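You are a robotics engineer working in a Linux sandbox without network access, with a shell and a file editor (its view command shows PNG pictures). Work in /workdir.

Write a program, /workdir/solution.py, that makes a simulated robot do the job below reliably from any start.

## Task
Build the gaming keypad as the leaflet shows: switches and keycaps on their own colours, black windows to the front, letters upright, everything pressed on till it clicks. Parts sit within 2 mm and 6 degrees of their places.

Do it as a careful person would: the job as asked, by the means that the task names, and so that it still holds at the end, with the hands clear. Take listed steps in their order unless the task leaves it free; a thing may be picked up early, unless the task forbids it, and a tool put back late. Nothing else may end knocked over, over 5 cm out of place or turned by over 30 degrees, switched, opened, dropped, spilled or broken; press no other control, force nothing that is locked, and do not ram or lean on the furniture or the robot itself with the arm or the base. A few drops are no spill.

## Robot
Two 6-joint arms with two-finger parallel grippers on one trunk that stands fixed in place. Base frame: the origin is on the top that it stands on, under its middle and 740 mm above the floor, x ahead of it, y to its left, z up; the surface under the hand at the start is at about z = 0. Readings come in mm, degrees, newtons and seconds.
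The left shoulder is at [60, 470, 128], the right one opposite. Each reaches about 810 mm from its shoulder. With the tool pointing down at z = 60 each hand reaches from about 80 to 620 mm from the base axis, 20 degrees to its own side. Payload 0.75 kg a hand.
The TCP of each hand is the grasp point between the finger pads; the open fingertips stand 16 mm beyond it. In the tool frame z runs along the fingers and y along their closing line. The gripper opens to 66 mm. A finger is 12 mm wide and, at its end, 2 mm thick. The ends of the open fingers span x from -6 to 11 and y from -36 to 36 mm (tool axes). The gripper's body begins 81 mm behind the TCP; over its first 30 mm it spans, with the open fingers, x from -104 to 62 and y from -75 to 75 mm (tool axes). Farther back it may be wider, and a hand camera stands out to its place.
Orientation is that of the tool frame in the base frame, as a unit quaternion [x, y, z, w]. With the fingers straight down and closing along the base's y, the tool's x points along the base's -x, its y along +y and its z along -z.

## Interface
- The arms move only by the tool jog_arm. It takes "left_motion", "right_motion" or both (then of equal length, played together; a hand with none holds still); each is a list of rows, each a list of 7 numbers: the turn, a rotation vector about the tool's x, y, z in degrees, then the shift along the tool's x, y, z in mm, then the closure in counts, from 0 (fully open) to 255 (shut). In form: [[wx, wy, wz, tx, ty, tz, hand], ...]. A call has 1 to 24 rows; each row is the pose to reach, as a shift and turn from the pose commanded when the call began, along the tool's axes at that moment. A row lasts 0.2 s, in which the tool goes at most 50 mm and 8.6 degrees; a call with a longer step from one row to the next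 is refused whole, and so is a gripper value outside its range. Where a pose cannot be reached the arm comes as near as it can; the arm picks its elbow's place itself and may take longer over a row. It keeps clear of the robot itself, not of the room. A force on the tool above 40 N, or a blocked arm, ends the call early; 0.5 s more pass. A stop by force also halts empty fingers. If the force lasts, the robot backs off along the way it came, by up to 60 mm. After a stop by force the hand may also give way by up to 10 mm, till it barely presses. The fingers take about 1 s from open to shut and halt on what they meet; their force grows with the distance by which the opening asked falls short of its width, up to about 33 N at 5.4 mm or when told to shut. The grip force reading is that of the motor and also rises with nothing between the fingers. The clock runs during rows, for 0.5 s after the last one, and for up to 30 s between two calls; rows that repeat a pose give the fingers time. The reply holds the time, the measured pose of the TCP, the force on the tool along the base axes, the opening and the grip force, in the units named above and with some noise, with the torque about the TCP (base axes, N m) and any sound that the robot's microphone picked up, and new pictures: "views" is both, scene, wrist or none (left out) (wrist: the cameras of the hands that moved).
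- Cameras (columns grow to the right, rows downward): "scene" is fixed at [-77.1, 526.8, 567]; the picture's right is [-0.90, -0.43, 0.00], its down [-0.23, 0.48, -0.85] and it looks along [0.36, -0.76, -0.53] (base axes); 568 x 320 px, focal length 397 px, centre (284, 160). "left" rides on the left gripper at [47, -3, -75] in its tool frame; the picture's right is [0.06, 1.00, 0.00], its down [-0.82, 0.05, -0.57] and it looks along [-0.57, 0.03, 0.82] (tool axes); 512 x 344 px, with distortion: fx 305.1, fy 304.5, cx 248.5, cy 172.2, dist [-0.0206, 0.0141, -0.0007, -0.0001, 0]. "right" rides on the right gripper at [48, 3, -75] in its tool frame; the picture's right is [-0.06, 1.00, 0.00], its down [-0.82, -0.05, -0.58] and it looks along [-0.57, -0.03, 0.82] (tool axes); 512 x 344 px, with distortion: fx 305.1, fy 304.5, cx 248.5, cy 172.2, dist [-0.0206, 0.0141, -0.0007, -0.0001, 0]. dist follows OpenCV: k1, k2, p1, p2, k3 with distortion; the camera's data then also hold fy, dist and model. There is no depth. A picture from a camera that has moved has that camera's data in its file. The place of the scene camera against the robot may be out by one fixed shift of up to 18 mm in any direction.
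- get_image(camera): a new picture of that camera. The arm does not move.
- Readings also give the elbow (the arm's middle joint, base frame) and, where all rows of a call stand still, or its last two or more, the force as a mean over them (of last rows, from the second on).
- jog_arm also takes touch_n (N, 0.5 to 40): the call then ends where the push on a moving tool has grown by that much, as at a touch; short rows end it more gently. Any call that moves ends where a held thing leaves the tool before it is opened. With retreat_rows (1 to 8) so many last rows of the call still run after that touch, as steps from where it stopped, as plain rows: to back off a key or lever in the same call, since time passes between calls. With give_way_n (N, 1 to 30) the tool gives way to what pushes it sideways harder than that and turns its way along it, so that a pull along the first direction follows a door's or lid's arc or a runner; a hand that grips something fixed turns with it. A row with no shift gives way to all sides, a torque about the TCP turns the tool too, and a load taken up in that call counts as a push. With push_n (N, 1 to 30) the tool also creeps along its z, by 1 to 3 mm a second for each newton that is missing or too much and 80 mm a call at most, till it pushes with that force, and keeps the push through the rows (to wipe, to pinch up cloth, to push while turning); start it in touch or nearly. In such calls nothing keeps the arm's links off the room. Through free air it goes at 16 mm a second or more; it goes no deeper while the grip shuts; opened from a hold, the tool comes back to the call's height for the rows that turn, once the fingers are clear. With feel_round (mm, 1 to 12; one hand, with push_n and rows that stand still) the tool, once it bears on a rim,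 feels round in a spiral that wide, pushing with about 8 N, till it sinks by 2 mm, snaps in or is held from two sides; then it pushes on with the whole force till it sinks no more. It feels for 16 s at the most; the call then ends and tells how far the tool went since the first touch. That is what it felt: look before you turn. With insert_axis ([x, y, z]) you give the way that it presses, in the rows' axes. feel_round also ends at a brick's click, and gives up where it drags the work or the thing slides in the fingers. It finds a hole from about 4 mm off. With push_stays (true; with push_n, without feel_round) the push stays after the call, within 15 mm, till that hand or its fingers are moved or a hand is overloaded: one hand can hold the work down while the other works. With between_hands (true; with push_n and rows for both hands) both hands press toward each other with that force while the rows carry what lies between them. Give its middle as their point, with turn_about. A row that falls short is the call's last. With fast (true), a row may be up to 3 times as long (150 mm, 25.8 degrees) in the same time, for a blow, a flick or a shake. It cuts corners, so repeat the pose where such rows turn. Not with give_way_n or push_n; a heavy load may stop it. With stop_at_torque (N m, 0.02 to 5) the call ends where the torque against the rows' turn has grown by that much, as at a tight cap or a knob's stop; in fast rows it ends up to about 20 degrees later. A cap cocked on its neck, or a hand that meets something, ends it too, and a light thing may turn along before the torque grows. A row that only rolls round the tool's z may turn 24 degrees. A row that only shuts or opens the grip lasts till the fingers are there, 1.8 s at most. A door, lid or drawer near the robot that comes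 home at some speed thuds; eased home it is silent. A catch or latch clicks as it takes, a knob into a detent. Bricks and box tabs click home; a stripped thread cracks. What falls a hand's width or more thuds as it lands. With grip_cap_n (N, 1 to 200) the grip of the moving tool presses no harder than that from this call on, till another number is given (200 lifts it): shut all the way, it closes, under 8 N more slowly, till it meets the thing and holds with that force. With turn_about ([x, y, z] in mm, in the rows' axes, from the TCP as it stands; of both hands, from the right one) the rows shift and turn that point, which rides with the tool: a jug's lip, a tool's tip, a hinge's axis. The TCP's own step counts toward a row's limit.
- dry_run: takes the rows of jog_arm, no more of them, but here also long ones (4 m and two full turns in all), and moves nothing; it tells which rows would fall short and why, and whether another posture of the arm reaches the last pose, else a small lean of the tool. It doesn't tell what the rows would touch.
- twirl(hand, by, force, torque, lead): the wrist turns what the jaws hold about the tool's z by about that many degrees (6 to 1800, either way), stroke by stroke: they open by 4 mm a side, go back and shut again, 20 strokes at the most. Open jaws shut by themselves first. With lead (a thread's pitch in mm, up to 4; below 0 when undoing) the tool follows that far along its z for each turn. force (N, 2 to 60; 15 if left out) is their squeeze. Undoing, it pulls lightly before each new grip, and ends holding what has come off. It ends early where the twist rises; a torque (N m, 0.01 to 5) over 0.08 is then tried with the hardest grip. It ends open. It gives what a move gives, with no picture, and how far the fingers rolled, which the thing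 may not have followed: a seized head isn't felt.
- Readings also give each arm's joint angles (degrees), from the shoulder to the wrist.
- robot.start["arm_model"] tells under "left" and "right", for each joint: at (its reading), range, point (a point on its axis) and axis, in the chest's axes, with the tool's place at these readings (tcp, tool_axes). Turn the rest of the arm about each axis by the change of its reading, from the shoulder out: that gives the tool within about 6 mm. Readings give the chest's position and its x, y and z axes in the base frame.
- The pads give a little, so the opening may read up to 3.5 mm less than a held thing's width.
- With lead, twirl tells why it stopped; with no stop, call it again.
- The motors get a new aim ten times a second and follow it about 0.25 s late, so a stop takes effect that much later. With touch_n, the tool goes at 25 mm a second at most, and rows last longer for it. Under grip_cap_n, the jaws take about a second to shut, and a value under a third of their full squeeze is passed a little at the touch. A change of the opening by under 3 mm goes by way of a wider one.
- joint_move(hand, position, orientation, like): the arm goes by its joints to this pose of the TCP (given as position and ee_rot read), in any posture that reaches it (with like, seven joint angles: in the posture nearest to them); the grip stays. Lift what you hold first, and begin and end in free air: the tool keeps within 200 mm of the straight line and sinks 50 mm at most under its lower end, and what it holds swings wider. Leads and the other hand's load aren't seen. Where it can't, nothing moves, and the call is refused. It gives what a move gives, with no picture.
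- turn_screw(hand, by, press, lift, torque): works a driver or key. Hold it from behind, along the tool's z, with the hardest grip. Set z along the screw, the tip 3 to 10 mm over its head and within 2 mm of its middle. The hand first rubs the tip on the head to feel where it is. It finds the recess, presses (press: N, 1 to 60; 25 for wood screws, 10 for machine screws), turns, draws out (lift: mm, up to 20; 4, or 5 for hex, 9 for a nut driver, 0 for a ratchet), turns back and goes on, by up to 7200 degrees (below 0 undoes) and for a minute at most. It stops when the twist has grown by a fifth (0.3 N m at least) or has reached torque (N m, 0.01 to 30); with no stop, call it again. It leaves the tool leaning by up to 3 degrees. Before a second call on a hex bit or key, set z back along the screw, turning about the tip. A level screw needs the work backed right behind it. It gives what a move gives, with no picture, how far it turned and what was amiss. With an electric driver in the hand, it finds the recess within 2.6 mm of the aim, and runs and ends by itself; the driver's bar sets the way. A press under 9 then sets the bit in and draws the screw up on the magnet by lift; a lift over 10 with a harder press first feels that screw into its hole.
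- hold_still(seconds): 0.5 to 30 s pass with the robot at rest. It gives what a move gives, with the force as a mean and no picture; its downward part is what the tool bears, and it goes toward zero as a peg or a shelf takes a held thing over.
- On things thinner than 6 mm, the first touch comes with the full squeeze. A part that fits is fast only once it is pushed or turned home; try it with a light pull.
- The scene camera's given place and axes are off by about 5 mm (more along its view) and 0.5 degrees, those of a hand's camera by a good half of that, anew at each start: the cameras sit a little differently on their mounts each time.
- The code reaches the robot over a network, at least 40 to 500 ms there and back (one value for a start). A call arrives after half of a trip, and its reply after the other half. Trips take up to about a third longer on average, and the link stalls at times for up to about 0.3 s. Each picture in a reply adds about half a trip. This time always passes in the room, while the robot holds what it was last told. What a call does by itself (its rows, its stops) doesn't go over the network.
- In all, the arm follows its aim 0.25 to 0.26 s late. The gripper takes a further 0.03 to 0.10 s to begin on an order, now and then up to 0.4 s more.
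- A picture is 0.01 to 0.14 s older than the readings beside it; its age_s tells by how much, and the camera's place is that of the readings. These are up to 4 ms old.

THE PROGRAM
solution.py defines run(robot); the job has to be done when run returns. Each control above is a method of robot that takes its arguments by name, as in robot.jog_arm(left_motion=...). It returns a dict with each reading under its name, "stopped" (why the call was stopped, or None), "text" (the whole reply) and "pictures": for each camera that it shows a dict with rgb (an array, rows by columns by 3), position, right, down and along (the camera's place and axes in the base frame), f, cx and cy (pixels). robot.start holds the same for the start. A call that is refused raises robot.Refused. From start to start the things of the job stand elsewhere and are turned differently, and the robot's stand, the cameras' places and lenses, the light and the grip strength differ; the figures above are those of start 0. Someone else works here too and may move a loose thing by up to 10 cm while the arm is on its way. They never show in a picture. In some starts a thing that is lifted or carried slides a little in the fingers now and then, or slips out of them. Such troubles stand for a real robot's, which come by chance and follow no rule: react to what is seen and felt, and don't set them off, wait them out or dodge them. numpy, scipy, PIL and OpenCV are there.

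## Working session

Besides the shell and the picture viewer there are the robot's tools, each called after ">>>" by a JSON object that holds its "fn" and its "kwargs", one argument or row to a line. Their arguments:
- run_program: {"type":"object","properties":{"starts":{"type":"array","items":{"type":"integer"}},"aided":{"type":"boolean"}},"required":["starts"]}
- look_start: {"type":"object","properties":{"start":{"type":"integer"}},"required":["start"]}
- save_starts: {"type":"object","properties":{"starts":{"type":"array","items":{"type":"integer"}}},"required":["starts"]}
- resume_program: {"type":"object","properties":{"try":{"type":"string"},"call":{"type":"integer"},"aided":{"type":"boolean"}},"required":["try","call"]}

Start 0 reads:
t: 0.0
left_position: [351.2, 32.8, 216.4]
left_ee_rot: [0.003, 1.0, 0.01, -0.006]
left_wrist_force: [0.9, -0.9, 0.0]
left_wrist_torque: [0.0, 0.02, 0.04]
left_width: 65.9
left_gripper_force: 0.0
left_joint angles: [56.4, 45.3, 0.0, 21.3, 0.0, 114.8, 55.9]
left_elbow: [201.5, 256.8, 296.2]
right_position: [314.2, -356.9, 326.8]
right_ee_rot: [0.0, 1.0, -0.003, -0.008]
right_wrist_force: [-0.2, 0.1, 0.0]
right_wrist_torque: [-0.01, 0.03, -0.02]
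right_width: 65.8
right_gripper_force: 0.0
right_joint angles: [23.9, -12.0, 0.0, 84.0, 0.0, 109.0, 23.9]
right_elbow: [53.7, -473.1, 433.7]
chest position: [-0.1, -0.0, 127.9]
chest axes: [[1.0, 0.0004, 0.0], [-0.0004, 1.0, 0.0], [0.0, 0.0, 1.0]]
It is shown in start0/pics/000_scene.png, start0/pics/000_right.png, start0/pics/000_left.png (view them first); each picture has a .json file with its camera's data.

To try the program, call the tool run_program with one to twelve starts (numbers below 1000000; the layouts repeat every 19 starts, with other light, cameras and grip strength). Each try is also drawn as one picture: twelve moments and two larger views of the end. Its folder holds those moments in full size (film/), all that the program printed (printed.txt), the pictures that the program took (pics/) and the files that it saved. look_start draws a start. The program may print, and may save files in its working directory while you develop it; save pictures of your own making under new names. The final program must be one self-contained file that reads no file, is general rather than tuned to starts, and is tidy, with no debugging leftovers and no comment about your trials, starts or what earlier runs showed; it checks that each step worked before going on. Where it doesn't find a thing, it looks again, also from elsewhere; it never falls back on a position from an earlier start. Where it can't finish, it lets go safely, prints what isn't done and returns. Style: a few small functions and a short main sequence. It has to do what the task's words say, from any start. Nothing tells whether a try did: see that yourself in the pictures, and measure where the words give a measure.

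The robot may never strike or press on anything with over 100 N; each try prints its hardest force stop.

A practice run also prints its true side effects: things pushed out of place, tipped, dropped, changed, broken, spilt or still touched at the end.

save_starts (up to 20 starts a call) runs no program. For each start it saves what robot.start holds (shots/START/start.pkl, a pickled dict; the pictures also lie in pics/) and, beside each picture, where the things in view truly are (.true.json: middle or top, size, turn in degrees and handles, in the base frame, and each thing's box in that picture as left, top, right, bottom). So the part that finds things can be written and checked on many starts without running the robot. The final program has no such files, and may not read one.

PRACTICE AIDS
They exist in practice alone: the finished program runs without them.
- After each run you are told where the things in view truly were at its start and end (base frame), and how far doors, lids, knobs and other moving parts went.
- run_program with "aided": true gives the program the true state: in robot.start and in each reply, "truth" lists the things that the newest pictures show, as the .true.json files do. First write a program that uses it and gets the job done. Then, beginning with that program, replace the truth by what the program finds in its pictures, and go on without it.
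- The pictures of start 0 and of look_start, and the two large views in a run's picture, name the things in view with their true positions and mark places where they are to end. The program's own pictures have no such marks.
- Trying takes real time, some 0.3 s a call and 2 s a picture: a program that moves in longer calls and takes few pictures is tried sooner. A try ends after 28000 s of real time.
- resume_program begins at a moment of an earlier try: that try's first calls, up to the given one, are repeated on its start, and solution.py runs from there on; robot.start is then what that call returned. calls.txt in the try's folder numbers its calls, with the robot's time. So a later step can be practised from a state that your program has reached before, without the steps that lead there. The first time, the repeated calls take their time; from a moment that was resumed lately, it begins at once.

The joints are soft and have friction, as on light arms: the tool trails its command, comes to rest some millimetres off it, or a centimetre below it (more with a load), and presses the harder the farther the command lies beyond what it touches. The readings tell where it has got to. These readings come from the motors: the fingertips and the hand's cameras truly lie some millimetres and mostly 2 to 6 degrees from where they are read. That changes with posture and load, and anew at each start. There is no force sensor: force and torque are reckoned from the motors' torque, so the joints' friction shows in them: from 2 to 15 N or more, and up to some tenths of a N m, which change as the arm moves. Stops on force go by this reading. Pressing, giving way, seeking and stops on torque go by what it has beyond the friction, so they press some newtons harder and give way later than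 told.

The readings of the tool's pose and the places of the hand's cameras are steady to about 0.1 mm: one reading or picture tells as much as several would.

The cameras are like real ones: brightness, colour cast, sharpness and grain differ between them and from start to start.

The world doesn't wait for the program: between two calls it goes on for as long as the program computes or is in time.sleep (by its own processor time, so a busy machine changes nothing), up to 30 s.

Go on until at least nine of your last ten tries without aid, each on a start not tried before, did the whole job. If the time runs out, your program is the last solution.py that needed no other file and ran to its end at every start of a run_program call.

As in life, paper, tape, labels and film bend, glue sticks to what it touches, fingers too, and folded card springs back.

```bash
cd /workdir; ls -laR . | head -50; for f in start0/pics/*.json; do echo $f; cat $f; echo; done; nproc; free -g; python3 -c "import cv2, numpy, scipy; print(cv2.__version__, numpy.__version__, scipy.__version__)"; pip list 2>/dev/null
```

```text
.:
total 16
drwxr-xr-x  4 agent agent 4096 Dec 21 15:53 .
drwxr-xr-x 22 root  root  4096 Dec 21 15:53 ..
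drwxr-xr-x  2 agent agent 4096 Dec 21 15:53 pics
drwxr-xr-x  3 agent agent 4096 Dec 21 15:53 start0

./pics:
total 8
drwxr-xr-x 2 agent agent 4096 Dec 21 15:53 .
drwxr-xr-x 4 agent agent 4096 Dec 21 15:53 ..

./start0:
total 12
drwxr-xr-x 3 agent agent 4096 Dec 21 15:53 .
drwxr-xr-x 4 agent agent 4096 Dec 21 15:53 ..
drwxr-xr-x 2 agent agent 4096 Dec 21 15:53 pics

./start0/pics:
total 712
drwxr-xr-x 2 agent agent   4096 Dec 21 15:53 .
drwxr-xr-x 3 agent agent   4096 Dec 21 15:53 ..
-rw-r--r-- 1 agent agent    273 Jan  1  1970 000_left.json
-rw-r--r-- 1 agent agent 228618 Jan  1  1970 000_left.png
-rw-r--r-- 1 agent agent    278 Jan  1  1970 000_right.json
-rw-r--r-- 1 agent agent 206088 Jan  1  1970 000_right.png
-rw-r--r-- 1 agent agent    194 Jan  1  1970 000_scene.json
-rw-r--r-- 1 agent agent 267870 Jan  1  1970 000_scene.png
start0/pics/000_left.json
{"position": [304.1, 28.9, 291.8], "right": [-0.0536, 0.9984, 0.0201], "down": [0.8243, 0.0329, 0.5653], "along": [0.5637, 0.047, -0.8246], "f": 305.1, "cx": 248.5, "cy": 172.2, "fy": 304.5, "dist": [-0.0206, 0.0141, -0.0007, -0.0001, 0], "model": "radial", "age_s": 0.028}
start0/pics/000_right.json
{"position": [267.6, -353.3, 402.9], "right": [0.0588, 0.9982, -0.0073], "down": [0.8255, -0.0446, 0.5626], "along": [0.5614, -0.0392, -0.8267], "f": 305.1, "cx": 248.5, "cy": 172.2, "fy": 304.5, "dist": [-0.0206, 0.0141, -0.0007, -0.0001, 0], "model": "radial", "age_s": 0.034}
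start0/pics/000_scene.json
{"position": [-77.1, 526.8, 567.0], "right": [-0.9022, -0.4313, 0.0], "down": [-0.2301, 0.4815, -0.8457], "along": [0.3647, -0.763, -0.5336], "f": 396.6, "cx": 284.0, "cy": 160.0, "age_s": 0.04}
2
               total        used        free      shared  buff/cache   available
Mem:               3           0           3           0           0           3
Swap:              0           0           0
4.12.0 2.3.5 1.16.1
```

View /workdir/start0/pics/000_scene.png

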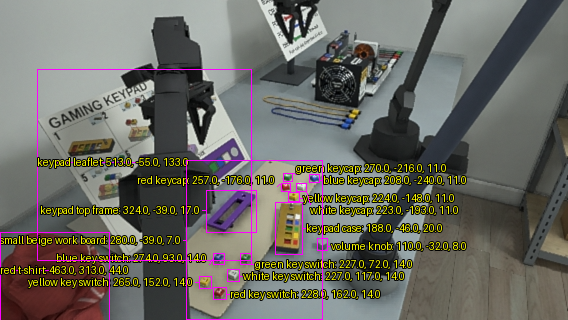

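View /workdir/start0/pics/000_left.png

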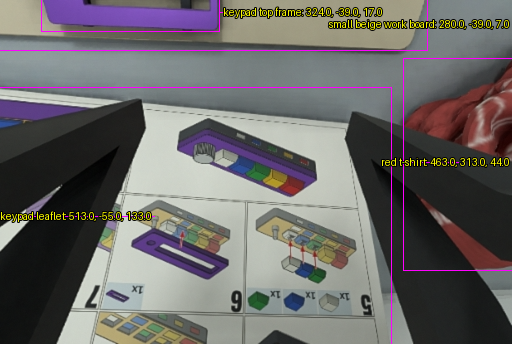

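View /workdir/start0/pics/000_right.png

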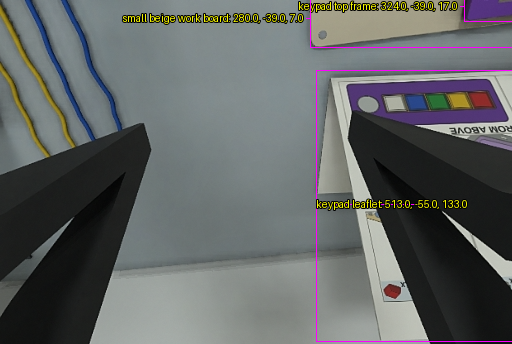

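>>> {"fn": "save_starts", "kwargs": {
  "starts": [0,1,2,3,4,5,6,7,8,9,10,11,12,13,14,15,16,17,18]
}}

```text
shots/0: start.pkl, pics/000_scene.true.json, pics/000_right.true.json, pics/000_left.true.json
shots/1: start.pkl, pics/000_scene.true.json, pics/000_right.true.json, pics/000_left.true.json
shots/2: start.pkl, pics/000_scene.true.json, pics/000_right.true.json, pics/000_left.true.json
shots/3: start.pkl, pics/000_scene.true.json, pics/000_right.true.json, pics/000_left.true.json
shots/4: start.pkl, pics/000_scene.true.json, pics/000_right.true.json, pics/000_left.true.json
shots/5: start.pkl, pics/000_scene.true.json, pics/000_right.true.json, pics/000_left.true.json
shots/6: start.pkl, pics/000_scene.true.json, pics/000_right.true.json, pics/000_left.true.json
shots/7: start.pkl, pics/000_scene.true.json, pics/000_right.true.json, pics/000_left.true.json
shots/8: start.pkl, pics/000_scene.true.json, pics/000_right.true.json, pics/000_left.true.json
shots/9: start.pkl, pics/000_scene.true.json, pics/000_right.true.json, pics/000_left.true.json
shots/10: start.pkl, pics/000_scene.true.json, pics/000_right.true.json, pics/000_left.true.json
shots/11: start.pkl, pics/000_scene.true.json, pics/000_right.true.json, pics/000_left.true.json
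shots/12: start.pkl, pics/000_scene.true.json, pics/000_right.true.json, pics/000_left.true.json
shots/13: start.pkl, pics/000_scene.true.json, pics/000_right.true.json, pics/000_left.true.json
shots/14: start.pkl, pics/000_scene.true.json, pics/000_right.true.json, pics/000_left.true.json
shots/15: start.pkl, pics/000_scene.true.json, pics/000_right.true.json, pics/000_left.true.json
shots/16: start.pkl, pics/000_scene.true.json, pics/000_right.true.json, pics/000_left.true.json
shots/17: start.pkl, pics/000_scene.true.json, pics/000_right.true.json, pics/000_left.true.json
shots/18: start.pkl, pics/000_scene.true.json, pics/000_right.true.json, pics/000_left.true.json
```

>>> {"fn": "look_start", "kwargs": {
  "start": 1
}}

```text
t: 0.0
left_position: [330.4, 123.8, 218.4]
left_ee_rot: [0.003, 1.0, 0.009, -0.008]
left_wrist_force: [0.2, 0.7, -0.1]
left_wrist_torque: [-0.02, -0.01, -0.02]
left_width: 66.0
left_gripper_force: 0.1
left_joint angles: [52.0, 17.0, 0.0, 69.0, 0.1, 95.3, 51.6]
left_elbow: [149.7, 354.9, 395.9]
right_position: [337.6, -97.4, 218.0]
right_ee_rot: [-0.005, 1.0, -0.009, -0.007]
right_wrist_force: [-0.1, 0.9, 0.1]
right_wrist_torque: [-0.01, 0.02, -0.02]
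right_width: 65.9
right_gripper_force: 0.0
right_joint angles: [53.3, 22.8, 0.0, 60.2, 0.1, 98.3, 52.7]
right_elbow: [163.7, -335.4, 381.6]
chest position: [0.1, 0.1, 128.0]
chest axes: [[1.0, 0.0004, 0.0], [-0.0004, 1.0, 0.0], [0.0, 0.0, 1.0]]
pictures: runs/002_start1/pics/000_scene.png, runs/002_start1/pics/000_right.png, runs/002_start1/pics/000_left.png
```

```bash
cd /workdir; for f in shots/0/pics/*.true.json; do echo $f; cat $f; echo; done; python3 -c "
import pickle
d=pickle.load(open('shots/0/start.pkl','rb'))
for k,v in d.items():
    if k!='pictures': print(k, ':', v)
for k,v in d['pictures'].items(): print(k, {a:(b if a!='rgb' else b.shape) for a,b in v.items()})
"
```

```text
shots/0/pics/000_left.true.json
{"time_s": 0.0, "things": [{"name": "keypad case", "centre": [188.0, -46.0, 20.0], "size": [132.0, 48.0, 34.0], "yaw": -70.0, "tilt": 5, "foot_top_z": [-1.0, 42.0]}, {"name": "red key switch", "centre": [228.0, 162.0, 14.0], "size": [16.0, 16.0, 15.0], "yaw": -91.0, "tilt": 0, "foot_top_z": [6.0, 21.0]}, {"name": "yellow key switch", "centre": [265.0, 152.0, 14.0], "size": [16.0, 16.0, 15.0], "yaw": -85.0, "tilt": 0, "foot_top_z": [6.0, 21.0]}, {"name": "green key switch", "centre": [227.0, 72.0, 14.0], "size": [16.0, 16.0, 15.0], "yaw": -91.0, "tilt": 0, "foot_top_z": [6.0, 21.0]}, {"name": "blue key switch", "centre": [274.0, 93.0, 14.0], "size": [16.0, 16.0, 15.0], "yaw": -91.0, "tilt": 0, "foot_top_z": [6.0, 21.0]}, {"name": "white key switch", "centre": [227.0, 117.0, 14.0], "size": [16.0, 16.0, 15.0], "yaw": -91.0, "tilt": 0, "foot_top_z": [6.0, 21.0]}, {"name": "red keycap", "centre": [257.0, -176.0, 11.0], "size": [18.0, 18.0, 10.0], "yaw": -136.0, "tilt": 0, "foot_top_z": [6.0, 16.0]}, {"name": "yellow keycap", "centre": [224.0, -148.0, 11.0],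 "size": [18.0, 18.0, 10.0], "yaw": -91.0, "tilt": 0, "foot_top_z": [6.0, 16.0]}, {"name": "green keycap", "centre": [270.0, -216.0, 11.0], "size": [18.0, 18.0, 10.0], "yaw": -91.0, "tilt": 0, "foot_top_z": [6.0, 16.0]}, {"name": "blue keycap", "centre": [208.0, -240.0, 11.0], "size": [18.0, 18.0, 10.0], "yaw": 57.0, "tilt": 0, "foot_top_z": [6.0, 16.0]}, {"name": "white keycap", "centre": [223.0, -193.0, 11.0], "size": [18.0, 18.0, 10.0], "yaw": -91.0, "tilt": 0, "foot_top_z": [6.0, 16.0]}, {"name": "keypad top frame", "centre": [324.0, -39.0, 17.0], "size": [132.0, 48.0, 8.0], "yaw": -91.0, "tilt": 0, "foot_top_z": [13.0, 21.0], "box": [41, -7, 219, 31]}, {"name": "volume knob", "centre": [110.0, -32.0, 8.0], "size": [20.0, 20.0, 15.0], "yaw": 43.0, "tilt": 0, "foot_top_z": [0.0, 15.0]}, {"name": "keypad leaflet", "centre": [513.0, -55.0, 133.0], "size": [420.0, 193.0, 265.0], "yaw": -95.0, "tilt": 0, "foot_top_z": [0.0, 265.0], "box": [-17, 87, 391, 351]}, {"name": "small beige work board", "centre": [280.0, -39.0, 7.0], "size": [480.0, 160.0, 13.0], "yaw": -91.0, "tilt": 0, "foot_top_z": [0.0, 13.0], "box": [-17, -7, 427, 50]}, {"name": "red t-shirt", "centre": [463.0, 313.0, 44.0], "corners": [[378.0, 414.0, 2.0], [400.0, 237.0, 61.0], [553.0, 242.0, 3.0], [527.0, 460.0, 7.0]], "top_z": 144.0, "box": [403, 58, 514, 270]}]}
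shots/0/pics/000_right.true.json
{"time_s": 0.0, "things": [{"name": "keypad case", "centre": [188.0, -46.0, 20.0], "size": [132.0, 48.0, 34.0], "yaw": -70.0, "tilt": 5, "foot_top_z": [-1.0, 42.0]}, {"name": "red key switch", "centre": [228.0, 162.0, 14.0], "size": [16.0, 16.0, 15.0], "yaw": -91.0, "tilt": 0, "foot_top_z": [6.0, 21.0]}, {"name": "yellow key switch", "centre": [265.0, 152.0, 14.0], "size": [16.0, 16.0, 15.0], "yaw": -85.0, "tilt": 0, "foot_top_z": [6.0, 21.0]}, {"name": "green key switch", "centre": [227.0, 72.0, 14.0], "size": [16.0, 16.0, 15.0], "yaw": -91.0, "tilt": 0, "foot_top_z": [6.0, 21.0]}, {"name": "blue key switch", "centre": [274.0, 93.0, 14.0], "size": [16.0, 16.0, 15.0], "yaw": -91.0, "tilt": 0, "foot_top_z": [6.0, 21.0]}, {"name": "white key switch", "centre": [227.0, 117.0, 14.0], "size": [16.0, 16.0, 15.0], "yaw": -91.0, "tilt": 0, "foot_top_z": [6.0, 21.0]}, {"name": "red keycap", "centre": [257.0, -176.0, 11.0], "size": [18.0, 18.0, 10.0], "yaw": -136.0, "tilt": 0, "foot_top_z": [6.0, 16.0]}, {"name": "yellow keycap", "centre": [224.0, -148.0, 11.0], "size": [18.0, 18.0, 10.0], "yaw": -91.0, "tilt": 0, "foot_top_z": [6.0, 16.0]}, {"name": "green keycap", "centre": [270.0, -216.0, 11.0], "size": [18.0, 18.0, 10.0], "yaw": -91.0, "tilt": 0, "foot_top_z": [6.0, 16.0]}, {"name": "blue keycap", "centre": [208.0, -240.0, 11.0], "size": [18.0, 18.0, 10.0], "yaw": 57.0, "tilt": 0, "foot_top_z": [6.0, 16.0]}, {"name": "white keycap", "centre": [223.0, -193.0, 11.0], "size": [18.0, 18.0, 10.0], "yaw": -91.0, "tilt": 0, "foot_top_z": [6.0, 16.0]}, {"name": "keypad top frame", "centre": [324.0, -39.0, 17.0], "size": [132.0, 48.0, 8.0], "yaw": -91.0, "tilt": 0, "foot_top_z": [13.0, 21.0], "box": [464, -7, 514, 21]}, {"name": "volume knob", "centre":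 [110.0, -32.0, 8.0], "size": [20.0, 20.0, 15.0], "yaw": 43.0, "tilt": 0, "foot_top_z": [0.0, 15.0]}, {"name": "keypad leaflet", "centre": [513.0, -55.0, 133.0], "size": [420.0, 193.0, 265.0], "yaw": -95.0, "tilt": 0, "foot_top_z": [0.0, 265.0], "box": [316, 70, 513, 341]}, {"name": "small beige work board", "centre": [280.0, -39.0, 7.0], "size": [480.0, 160.0, 13.0], "yaw": -91.0, "tilt": 0, "foot_top_z": [0.0, 13.0], "box": [310, -7, 514, 47]}, {"name": "red t-shirt", "centre": [463.0, 313.0, 44.0], "corners": [[378.0, 414.0, 2.0], [400.0, 237.0, 61.0], [553.0, 242.0, 3.0], [527.0, 460.0, 7.0]], "top_z": 144.0}]}
shots/0/pics/000_scene.true.json
{"time_s": 0.0, "things": [{"name": "keypad case", "centre": [188.0, -46.0, 20.0], "size": [132.0, 48.0, 34.0], "yaw": -70.0, "tilt": 5, "foot_top_z": [-1.0, 42.0], "box": [275, 202, 302, 254]}, {"name": "red key switch", "centre": [228.0, 162.0, 14.0], "size": [16.0, 16.0, 15.0], "yaw": -91.0, "tilt": 0, "foot_top_z": [6.0, 21.0], "box": [213, 287, 226, 299]}, {"name": "yellow key switch", "centre": [265.0, 152.0, 14.0], "size": [16.0, 16.0, 15.0], "yaw": -85.0, "tilt": 0, "foot_top_z": [6.0, 21.0], "box": [199, 276, 211, 288]}, {"name": "green key switch", "centre": [227.0, 72.0, 14.0], "size": [16.0, 16.0, 15.0], "yaw": -91.0, "tilt": 0, "foot_top_z": [6.0, 21.0], "box": [240, 253, 251, 264]}, {"name": "blue key switch", "centre": [274.0, 93.0, 14.0], "size": [16.0, 16.0, 15.0], "yaw": -91.0, "tilt": 0, "foot_top_z": [6.0, 21.0], "box": [213, 253, 224, 264]}, {"name": "white key switch", "centre": [227.0, 117.0, 14.0], "size": [16.0, 16.0, 15.0], "yaw": -91.0, "tilt": 0, "foot_top_z": [6.0, 21.0], "box": [227, 269, 239, 281]}, {"name": "red keycap", "centre": [257.0, -176.0, 11.0], "size": [18.0, 18.0, 10.0], "yaw": -136.0,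 "tilt": 0, "foot_top_z": [6.0, 16.0], "box": [281, 183, 290, 191]}, {"name": "yellow keycap", "centre": [224.0, -148.0, 11.0], "size": [18.0, 18.0, 10.0], "yaw": -91.0, "tilt": 0, "foot_top_z": [6.0, 16.0], "box": [288, 192, 299, 201]}, {"name": "green keycap", "centre": [270.0, -216.0, 11.0], "size": [18.0, 18.0, 10.0], "yaw": -91.0, "tilt": 0, "foot_top_z": [6.0, 16.0], "box": [283, 173, 292, 181]}, {"name": "blue keycap", "centre": [208.0, -240.0, 11.0], "size": [18.0, 18.0, 10.0], "yaw": 57.0, "tilt": 0, "foot_top_z": [6.0, 16.0], "box": [309, 174, 319, 182]}, {"name": "white keycap", "centre": [223.0, -193.0, 11.0], "size": [18.0, 18.0, 10.0], "yaw": -91.0, "tilt": 0, "foot_top_z": [6.0, 16.0], "box": [296, 183, 306, 191]}, {"name": "keypad top frame", "centre": [324.0, -39.0, 17.0], "size": [132.0, 48.0, 8.0], "yaw": -91.0, "tilt": 0, "foot_top_z": [13.0, 21.0], "box": [206, 190, 256, 232]}, {"name": "volume knob", "centre": [110.0, -32.0, 8.0], "size": [20.0, 20.0, 15.0], "yaw": 43.0, "tilt": 0, "foot_top_z": [0.0, 15.0], "box": [317, 238, 327, 250]}, {"name": "keypad leaflet", "centre": [513.0, -55.0, 133.0], "size": [420.0, 193.0, 265.0], "yaw": -95.0, "tilt": 0, "foot_top_z": [0.0, 265.0], "box": [37, 69, 251, 260]}, {"name": "small beige work board", "centre": [280.0, -39.0, 7.0], "size": [480.0, 160.0, 13.0], "yaw": -91.0, "tilt": 0, "foot_top_z": [0.0, 13.0], "box": [186, 160, 322, 319]}, {"name": "red t-shirt", "centre": [463.0, 313.0, 44.0], "corners": [[378.0, 414.0, 2.0], [400.0, 237.0, 61.0], [553.0, 242.0, 3.0], [527.0, 460.0, 7.0]], "top_z": 144.0, "box": [0, 232, 109, 320]}]}
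stopped : None
text : t: 0.0
left_position: [351.2, 32.8, 216.4]
left_ee_rot: [0.003, 1.0, 0.01, -0.006]
left_wrist_force: [0.9, -0.9, 0.0]
left_wrist_torque: [0.0, 0.02, 0.04]
left_width: 65.9
left_gripper_force: 0.0
left_joint angles: [56.4, 45.3, 0.0, 21.3, 0.0, 114.8, 55.9]
left_elbow: [201.5, 256.8, 296.2]
right_position: [314.2, -356.9, 326.8]
right_ee_rot: [0.0, 1.0, -0.003, -0.008]
right_wrist_force: [-0.2, 0.1, 0.0]
right_wrist_torque: [-0.01, 0.03, -0.02]
right_width: 65.8
right_gripper_force: 0.0
right_joint angles: [23.9, -12.0, 0.0, 84.0, 0.0, 109.0, 23.9]
right_elbow: [53.7, -473.1, 433.7]
chest position: [-0.1, -0.0, 127.9]
chest axes: [[1.0, 0.0004, 0.0], [-0.0004, 1.0, 0.0], [0.0, 0.0, 1.0]]
t : 0.0
left_position : [351.2, 32.8, 216.4]
left_ee_rot : [0.003, 1.0, 0.01, -0.006]
left_wrist_force : [0.9, -0.9, 0.0]
left_wrist_torque : [0.0, 0.02, 0.04]
left_width : 65.9
left_gripper_force : 0.0
left_joint angles : [56.4, 45.3, 0.0, 21.3, 0.0, 114.8, 55.9]
left_elbow : [201.5, 256.8, 296.2]
right_position : [314.2, -356.9, 326.8]
right_ee_rot : [0.0, 1.0, -0.003, -0.008]
right_wrist_force : [-0.2, 0.1, 0.0]
right_wrist_torque : [-0.01, 0.03, -0.02]
right_width : 65.8
right_gripper_force : 0.0
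right_joint angles : [23.9, -12.0, 0.0, 84.0, 0.0, 109.0, 23.9]
right_elbow : [53.7, -473.1, 433.7]
chest position : [-0.1, -0.0, 127.9]
chest axes : [[1.0, 0.0004, 0.0], [-0.0004, 1.0, 0.0], [0.0, 0.0, 1.0]]
arm_model : {'left': {'at': [56.36, 45.29, 0.0, 21.26, 0.03, 114.83, 55.9], 'range': [[-175.0, 175.0], [-104.0, 70.0], [0.0, 0.0], [2.0, 178.0], [-175.0, 175.0], [-105.0, 126.0], [-175.0, 175.0]], 'point': [[60.0, 470.0, -48.0], [60.0, 470.0, 0.0], [60.0, 470.0, 0.0], [201.3, 257.6, 168.8], [303.0, 104.9, 248.4], [353.8, 28.5, 288.2], [352.4, 30.6, 183.5]], 'axis': [[0.0, 0.0, -1.0], [0.8325, 0.554, 0.0], [0.0, 0.0, 0.0], [0.8325, 0.554, 0.0], [-0.5082, 0.7637, -0.398], [0.8326, 0.5539, -0.0004], [0.0137, -0.0198, 0.9997]], 'slides': [False, False, False, False, False, False, False], 'tcp': [351.1, 32.5, 88.5], 'tool_axes': [[-0.9999, 0.0072, 0.013], [0.0075, 0.9998, 0.0197], [-0.0129, 0.0198, -0.9997]]}, 'right': {'at': [23.94, -12.0, 0.0, 84.01, 0.04, 108.99, 23.91], 'range': [[-175.0, 175.0], [-104.0, 70.0], [0.0, 0.0], [2.0, 178.0], [-175.0, 175.0], [-105.0, 126.0], [-175.0, 175.0]], 'point': [[60.0, -470.0, -48.0], [60.0, -470.0, 0.0], [60.0, -470.0, 0.0], [56.2, -471.7, 305.9], [230.1, -394.5, 367.6], [317.0, -355.9, 398.5], [315.3, -356.5, 293.8]], 'axis': [[0.0, 0.0, 1.0], [-0.4058, 0.9139, 0.0], [0.0, 0.0, 0.0], [-0.4058, 0.9139, 0.0], [0.8693, 0.386, 0.3088], [-0.4061, 0.9139, 0.0007], [-0.0163, -0.0064, -0.9998]], 'slides': [False, False, False, False, False, False, False], 'tcp': [313.8, -357.2, 198.8], 'tool_axes': [[-0.9999, 0.0001, 0.0155], [0.0, 1.0, -0.0064], [-0.0155, -0.0064, -0.9999]]}}
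scene {'position': array([-77.1, 526.8, 567. ]), 'right': array([-0.9022, -0.4313,  0.    ]), 'down': array([-0.2301,  0.4815, -0.8457]), 'along': array([ 0.3647, -0.763 , -0.5336]), 'f': 396.6, 'cx': 284.0, 'cy': 160.0, 'age_s': 0.04, 'rgb': (320, 568, 3)}
right {'position': array([ 267.6, -353.3,  402.9]), 'right': array([ 0.0588,  0.9982, -0.0073]), 'down': array([ 0.8255, -0.0446,  0.5626]), 'along': array([ 0.5614, -0.0392, -0.8267]), 'f': 305.1, 'cx': 248.5, 'cy': 172.2, 'fy': 304.5, 'dist': array([-0.0206,  0.0141, -0.0007, -0.0001,  0.    ]), 'model': 'radial', 'age_s': 0.034, 'rgb': (344, 512, 3)}
left {'position': array([304.1,  28.9, 291.8]), 'right': array([-0.0536,  0.9984,  0.0201]), 'down': array([0.8243, 0.0329, 0.5653]), 'along': array([ 0.5637,  0.047 , -0.8246]), 'f': 305.1, 'cx': 248.5, 'cy': 172.2, 'fy': 304.5, 'dist': array([-0.0206,  0.0141, -0.0007, -0.0001,  0.    ]), 'model': 'radial', 'age_s': 0.028, 'rgb': (344, 512, 3)}
```

```bash
cd /workdir; mkdir -p my; python3 -c "
import cv2, numpy as np
ims=[cv2.imread(f'shots/{i}/pics/000_scene.png') for i in range(19)]
ims.append(np.zeros_like(ims[0]))
for k in range(0,20,6):
    g=ims[k:k+6]
    while len(g)<6: g.append(np.zeros_like(ims[0]))
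    cv2.imwrite(f'my/scenes{k}.png', cv2.resize(np.vstack([np.hstack(g[i:i+2]) for i in range(0,6,2)]),None,fx=1.5,fy=1.5,interpolation=cv2.INTER_CUBIC))
"
```

```text
(no output)
```

View /workdir/my/scenes0.png

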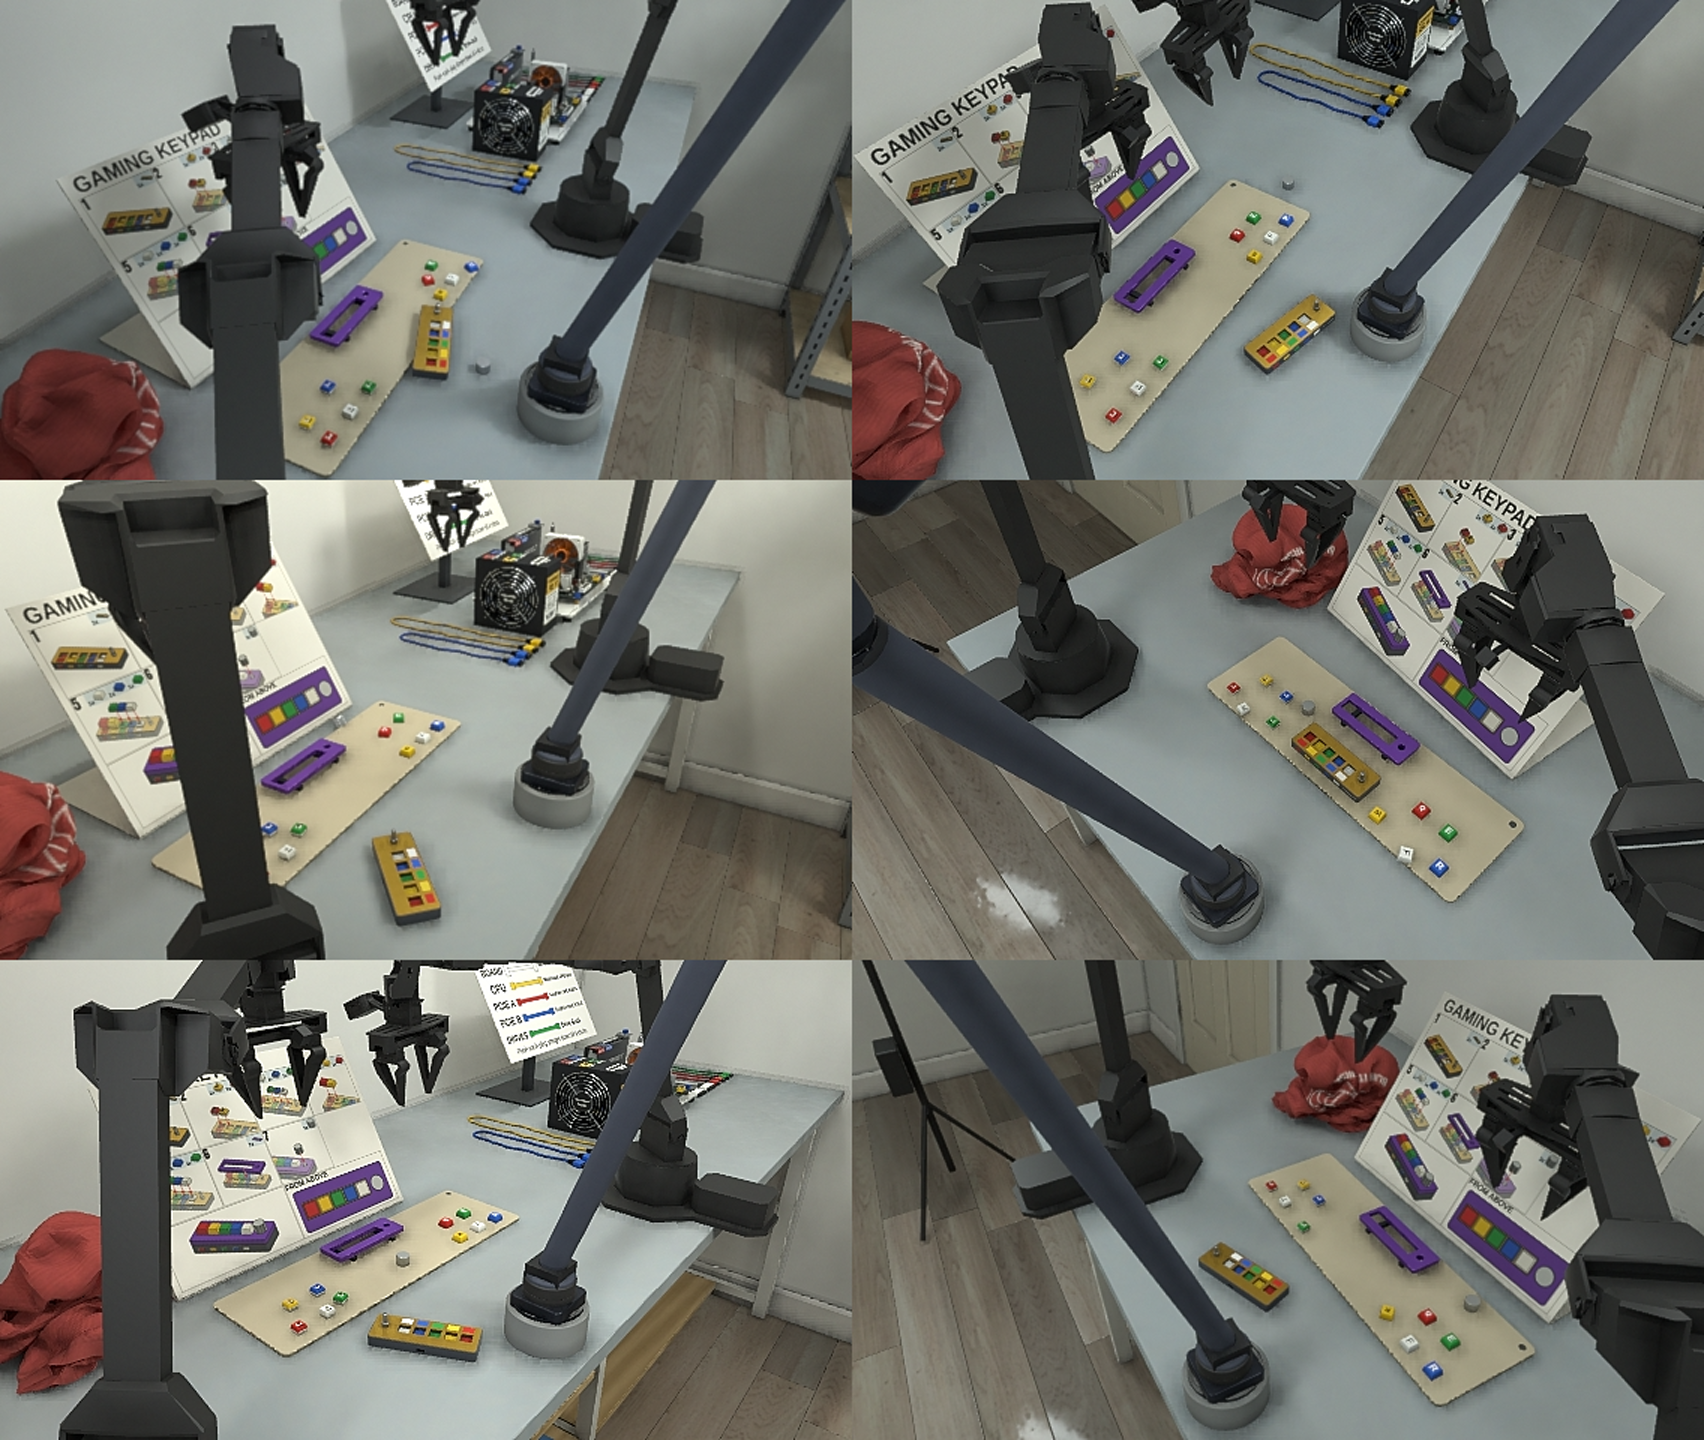

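```bash
cd /workdir; python3 -c "
import json,pickle
for i in range(19):
    th={}
    for c in ['scene','left','right']:
        for t in json.load(open(f'shots/{i}/pics/000_{c}.true.json'))['things']: th[t['name']]=t
    d=pickle.load(open(f'shots/{i}/start.pkl','rb'))
    print('==',i,d['left_position'],d['right_position'], d['pictures']['scene']['position'], d['chest position'])
    s=''
    for n,t in th.items():
        nn=n.replace('key switch','sw').replace('keycap','cap').replace('keypad ','')
        s+=f\"{nn}:{[int(v) for v in t['centre']]}/{int(t.get('yaw',0))}\"+(f\"T{t['tilt']}\" if t.get('tilt') else '')+(str([int(v) for v in t['size']]) if 'board' in n or 'mat' in n or 'case' in n else '')+' '
    print(s.replace(', ',','))
"
```

```text
== 0 [351.2, 32.8, 216.4] [314.2, -356.9, 326.8] [-77.1 526.8 567. ] [-0.1, -0.0, 127.9]
case:[188,-46,20]/-70T5[132,48,34] red sw:[228,162,14]/-91 yellow sw:[265,152,14]/-85 green sw:[227,72,14]/-91 blue sw:[274,93,14]/-91 white sw:[227,117,14]/-91 red cap:[257,-176,11]/-136 yellow cap:[224,-148,11]/-91 green cap:[270,-216,11]/-91 blue cap:[208,-240,11]/57 white cap:[223,-193,11]/-91 top frame:[324,-39,17]/-91 volume knob:[110,-32,8]/43 leaflet:[513,-55,133]/-95 small beige work board:[280,-39,7]/-91[480,160,13] red t-shirt:[463,313,44]/0 
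== 1 [330.4, 123.8, 218.4] [337.6, -97.4, 218.0] [-148.1  525.4  752.4] [0.1, 0.1, 128.0]
case:[107,77,17]/-104[132,48,34] red sw:[225,300,14]/-90 yellow sw:[286,282,14]/-78 green sw:[225,210,14]/-90 blue sw:[272,232,14]/-90 white sw:[225,255,14]/-90 red cap:[272,-32,11]/-90 yellow cap:[225,-10,11]/-90 green cap:[272,-77,11]/-90 blue cap:[225,-100,11]/-90 white cap:[225,-55,11]/-90 top frame:[324,100,17]/-90 volume knob:[270,-178,8]/50 small beige work board:[280,100,7]/-90[480,160,13] leaflet:[517,79,133]/-90 blue plug:[229,-406,6]/90T90 
== 2 [330.9, 255.0, 247.1] [395.0, -469.7, 202.4] [-221.1  698.   500.5] [0.1, 0.0, 128.2]
case:[91,217,17]/-45[132,48,34] green sw:[241,215,14]/9 blue sw:[272,232,14]/-90 white sw:[225,255,14]/-90 red cap:[285,-42,11]/16 yellow cap:[225,-10,11]/-90 green cap:[291,-92,11]/-148 blue cap:[225,-100,11]/-90 white cap:[225,-55,11]/-90 top frame:[324,100,17]/-90 volume knob:[366,-35,11]/-120T30 yellow power lead:[408,-502,3]/0 blue power lead:[371,-426,3]/0 modular power supply:[310,-605,76]/-90 yellow plug:[229,-482,6]/90T90 blue plug:[229,-446,6]/90T90 
== 3 [290.1, 202.8, 280.2] [340.1, -87.2, 216.9] [-136.2 -275.2  775.4] [-0.0, 0.0, 128.0]
case:[243,56,23]/-89[132,48,34] red sw:[222,255,14]/-89 yellow sw:[269,233,14]/-89 green sw:[224,165,14]/-89 blue sw:[270,188,14]/-89 white sw:[208,214,14]/-9 red cap:[277,-76,11]/-89 yellow cap:[228,-42,11]/96 green cap:[278,-121,11]/-89 blue cap:[231,-145,11]/-89 white cap:[213,-105,11]/-148 top frame:[325,57,17]/-89 volume knob:[280,150,14]/176 small beige work board:[281,56,7]/-89[480,160,13] leaflet:[528,74,133]/-96 red t-shirt:[463,413,44]/0 
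== 4 [335.6, 110.7, 259.6] [326.2, -132.6, 219.0] [-311.6  585.3  498.3] [0.1, -0.0, 128.0]
case:[101,108,17]/26[132,48,34] red sw:[227,197,14]/-92 yellow sw:[273,173,14]/-92 green sw:[235,121,14]/18 blue sw:[272,128,14]/-92 white sw:[226,152,14]/-92 red cap:[264,-136,11]/-92 yellow cap:[218,-113,11]/-92 green cap:[263,-181,11]/-92 blue cap:[215,-203,11]/-92 white cap:[216,-158,11]/-92 top frame:[320,-6,17]/-92 volume knob:[238,-4,14]/170 leaflet:[488,40,133]/-93 small beige work board:[276,-4,7]/-92[480,160,13] red t-shirt:[463,362,44]/0 
== 5 [286.7, 208.3, 294.6] [344.8, -66.8, 217.4] [-176.8 -423.1  677.8] [0.2, 0.0, 128.1]
case:[98,152,17]/110[132,48,34] red sw:[225,300,14]/-90 yellow sw:[272,277,14]/-90 green sw:[220,192,14]/96 blue sw:[272,232,14]/-90 white sw:[225,255,14]/-90 red cap:[272,-32,11]/-90 yellow cap:[231,-1,11]/-139 green cap:[272,-77,11]/-90 blue cap:[225,-100,11]/-90 white cap:[225,-55,11]/-90 top frame:[324,100,17]/-90 volume knob:[335,-45,14]/-33 leaflet:[492,99,133]/-88 small beige work board:[280,100,7]/-90[480,160,13] red t-shirt:[463,463,44]/0 
== 6 [334.1, 112.8, 218.1] [332.9, -113.4, 218.5] [-410.6  579.4  398.6] [-0.1, -0.3, 128.1]
case:[142,-139,17]/-83[132,48,34] red sw:[225,309,14]/-89 yellow sw:[272,287,14]/-89 green sw:[227,219,14]/-89 blue sw:[273,242,14]/-89 white sw:[226,264,14]/-89 red cap:[295,-5,11]/94 yellow cap:[231,-1,11]/-89 green cap:[279,-67,11]/-89 blue cap:[245,-98,11]/15 white cap:[232,-46,11]/-89 top frame:[328,111,17]/-89 volume knob:[126,146,8]/140 small beige work board:[284,110,7]/-89[480,160,13] leaflet:[532,127,133]/-81 blue power lead:[371,-426,3]/0 
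== 7 [353.8, 408.8, 241.1] [394.7, -469.8, 202.1] [-359.6 -811.7  409.9] [0.0, 0.2, 127.8]
case:[93,180,17]/103[132,48,34] red sw:[215,306,14]/-89 yellow sw:[262,283,14]/-89 green sw:[216,216,14]/-89 blue sw:[263,238,14]/-89 red cap:[274,-34,11]/-117 yellow cap:[218,-4,11]/-89 green cap:[266,-71,11]/-89 blue cap:[220,-94,11]/-89 white cap:[219,-49,11]/-89 top frame:[316,107,17]/-89 volume knob:[316,233,14]/168 yellow power lead:[408,-502,3]/0 modular power supply:[310,-605,76]/-90 blue power lead:[371,-426,3]/0 red t-shirt:[463,462,44]/0 
== 8 [368.7, 308.1, 278.8] [349.2, -41.2, 217.1] [-87.5  11.2 968.4] [0.1, 0.0, 127.9]
case:[89,116,17]/63[132,48,34] red sw:[239,317,14]/-120 yellow sw:[272,277,14]/-90 green sw:[225,210,14]/-90 blue sw:[272,232,14]/-90 white sw:[225,255,14]/-90 red cap:[272,-32,11]/-90 yellow cap:[225,-10,11]/-90 green cap:[272,-77,11]/-90 blue cap:[222,-118,11]/35 white cap:[225,-55,11]/-90 top frame:[324,100,17]/-90 volume knob:[191,104,11]/-100T21 leaflet:[475,22,133]/-89 small beige work board:[280,100,7]/-90[480,160,13] red t-shirt:[463,463,44]/0 
== 9 [293.0, 299.8, 319.1] [283.9, -40.5, 217.5] [-347.9  475.7  687.4] [0.1, -0.0, 127.8]
case:[88,208,17]/-59[132,48,34] red sw:[223,304,14]/-94 yellow sw:[268,292,14]/75 green sw:[217,214,14]/-94 blue sw:[273,214,14]/-130 white sw:[220,259,14]/-94 red cap:[248,-31,11]/-94 yellow cap:[203,-5,11]/-94 green cap:[245,-75,11]/-94 blue cap:[197,-95,11]/-94 white cap:[200,-50,11]/-94 top frame:[309,98,17]/-94 volume knob:[191,-181,8]/-80 small beige work board:[265,101,7]/-94[480,160,13] leaflet:[502,23,133]/-84 red t-shirt:[463,463,44]/0 
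== 10 [316.3, 158.4, 219.6] [345.1, -67.3, 217.3] [-356.1  608.9  490.5] [-0.1, -0.0, 128.0]
case:[97,131,17]/-12[132,48,34] red sw:[232,260,14]/-92 yellow sw:[278,236,14]/-92 green sw:[229,170,14]/-92 blue sw:[281,181,14]/125 white sw:[238,210,14]/-175 red cap:[269,-73,11]/-92 yellow cap:[223,-50,11]/-92 green cap:[267,-118,11]/-92 blue cap:[210,-128,11]/101 white cap:[221,-95,11]/-92 top frame:[325,57,17]/-92 volume knob:[368,-64,10]/87T90 small beige work board:[281,58,7]/-92[480,160,13] leaflet:[520,47,133]/-88 red t-shirt:[463,412,44]/0 
== 11 [324.2, 343.9, 262.8] [394.9, -469.3, 202.3] [-455.5  644.   386.1] [0.1, 0.1, 128.1]
case:[65,211,17]/86[132,48,34] red sw:[154,295,14]/-90 yellow sw:[201,272,14]/-90 green sw:[141,186,14]/-48 blue sw:[201,227,14]/-90 white sw:[154,250,14]/-90 red cap:[200,-37,11]/-90 yellow cap:[153,-15,11]/-90 green cap:[200,-82,11]/-90 blue cap:[153,-105,11]/-90 white cap:[153,-60,11]/-90 top frame:[253,94,17]/-90 yellow power lead:[358,-502,3]/0 blue power lead:[321,-426,3]/0 modular power supply:[260,-605,76]/-90 red t-shirt:[413,462,44]/0 
== 12 [294.7, 197.0, 295.3] [341.2, -84.7, 217.8] [-410.8  608.2  397.7] [-0.1, -0.1, 128.2]
case:[125,224,17]/-110[132,48,34] red sw:[214,204,14]/-89 yellow sw:[277,173,14]/28 green sw:[215,114,14]/-89 blue sw:[262,137,14]/-89 white sw:[215,159,14]/-89 red cap:[265,-127,11]/-89 yellow cap:[218,-106,11]/-89 green cap:[285,-191,11]/-140 blue cap:[219,-196,11]/-89 white cap:[219,-151,11]/-89 top frame:[316,5,17]/-89 volume knob:[118,-46,8]/-128 leaflet:[494,-46,133]/-88 small beige work board:[272,5,7]/-89[480,160,13] red t-shirt:[463,363,44]/0 
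== 13 [371.8, 405.8, 282.1] [298.4, -470.0, 203.6] [-419.8 -751.   490.4] [-0.1, 0.1, 127.9]
case:[74,116,17]/101[132,48,34] yellow sw:[230,318,14]/-90 green sw:[183,251,14]/-90 blue sw:[230,273,14]/-90 white sw:[183,296,14]/-90 red cap:[244,13,11]/24 yellow cap:[183,31,11]/-90 green cap:[230,-36,11]/-90 blue cap:[183,-59,11]/-90 white cap:[183,-14,11]/-90 top frame:[282,141,17]/-90 volume knob:[250,-78,14]/-100 modular power supply:[260,-555,76]/-90 yellow power lead:[358,-452,3]/0 blue power lead:[321,-376,3]/0 red t-shirt:[413,512,44]/0 
== 14 [341.7, 87.7, 217.9] [316.8, -156.9, 266.2] [-158.8  454.7  692.7] [0.2, 0.0, 128.1]
case:[136,19,21]/94T10[132,48,34] red sw:[175,200,14]/-90 yellow sw:[222,177,14]/-90 green sw:[175,110,14]/-90 blue sw:[222,132,14]/-90 white sw:[175,155,14]/-90 red cap:[222,-132,11]/-90 yellow cap:[175,-110,11]/-90 green cap:[222,-177,11]/-90 blue cap:[175,-200,11]/-90 white cap:[175,-155,11]/-90 top frame:[274,0,17]/-90 volume knob:[210,22,14]/119 leaflet:[435,6,133]/-89 small beige work board:[230,0,7]/-90[480,160,13] red t-shirt:[413,363,44]/0 
== 15 [338.6, 99.1, 218.0] [335.1, -249.4, 220.6] [-230.9  321.4  737.6] [-0.0, -0.0, 128.1]
case:[169,33,22]/-133T2[132,48,34] red sw:[175,250,14]/-90 yellow sw:[222,227,14]/-90 green sw:[175,160,14]/-90 blue sw:[241,179,14]/74 white sw:[175,205,14]/-90 red cap:[241,-70,11]/-62 yellow cap:[175,-60,11]/-90 green cap:[222,-127,11]/-90 blue cap:[175,-150,11]/-90 white cap:[175,-105,11]/-90 top frame:[274,50,17]/-90 volume knob:[138,-201,8]/-39 leaflet:[470,44,133]/-84 small beige work board:[230,50,7]/-90[480,160,13] blue power lead:[321,-476,3]/0 
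== 16 [319.8, 149.7, 219.2] [331.5, -118.0, 239.3] [-235.6  392.6  712.3] [-0.1, 0.2, 127.9]
case:[209,90,22]/-35T2[132,48,34] red sw:[208,302,14]/-43 yellow sw:[272,280,14]/-91 green sw:[224,214,14]/-91 blue sw:[271,235,14]/-91 white sw:[225,259,14]/-91 red cap:[266,-29,11]/-91 yellow cap:[200,0,11]/-105 green cap:[265,-74,11]/-91 blue cap:[217,-96,11]/-91 white cap:[218,-51,11]/-91 top frame:[321,102,17]/-91 volume knob:[136,-145,8]/-3 small beige work board:[277,103,7]/-91[480,160,13] leaflet:[511,118,133]/-81 red t-shirt:[463,463,44]/0 
== 17 [336.8, 104.8, 218.3] [328.3, -127.4, 218.5] [-341.1  671.3  395.9] [-0.0, -0.0, 127.9]
case:[96,235,17]/-160[132,48,34] red sw:[184,144,14]/-95 yellow sw:[229,117,14]/-95 green sw:[177,54,14]/-95 blue sw:[226,73,14]/-95 white sw:[192,104,14]/-126 red cap:[205,-191,11]/-95 yellow cap:[160,-165,11]/-95 green cap:[201,-235,11]/-95 blue cap:[153,-255,11]/-95 white cap:[156,-210,11]/-95 top frame:[267,-63,17]/-95 volume knob:[170,-131,14]/-141 leaflet:[479,-103,133]/-89 small beige work board:[223,-60,7]/-95[480,160,13] red t-shirt:[413,312,44]/0 
== 18 [339.5, 95.5, 217.3] [318.3, -151.1, 219.2] [-116.3   42.5  960.5] [-0.1, -0.2, 127.9]
case:[112,-28,17]/-99[132,48,34] red sw:[223,309,14]/-91 yellow sw:[270,285,14]/-91 green sw:[222,219,14]/-91 blue sw:[269,240,14]/-91 white sw:[223,264,14]/-91 red cap:[266,-24,11]/-91 yellow cap:[219,-1,11]/-91 green cap:[265,-69,11]/-91 blue cap:[218,-91,11]/-91 white cap:[219,-46,11]/-91 top frame:[320,108,17]/-91 volume knob:[127,-186,8]/-159 leaflet:[523,132,133]/-91 small beige work board:[276,108,7]/-91[480,160,13] blue plug:[229,-406,6]/90T90 
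```

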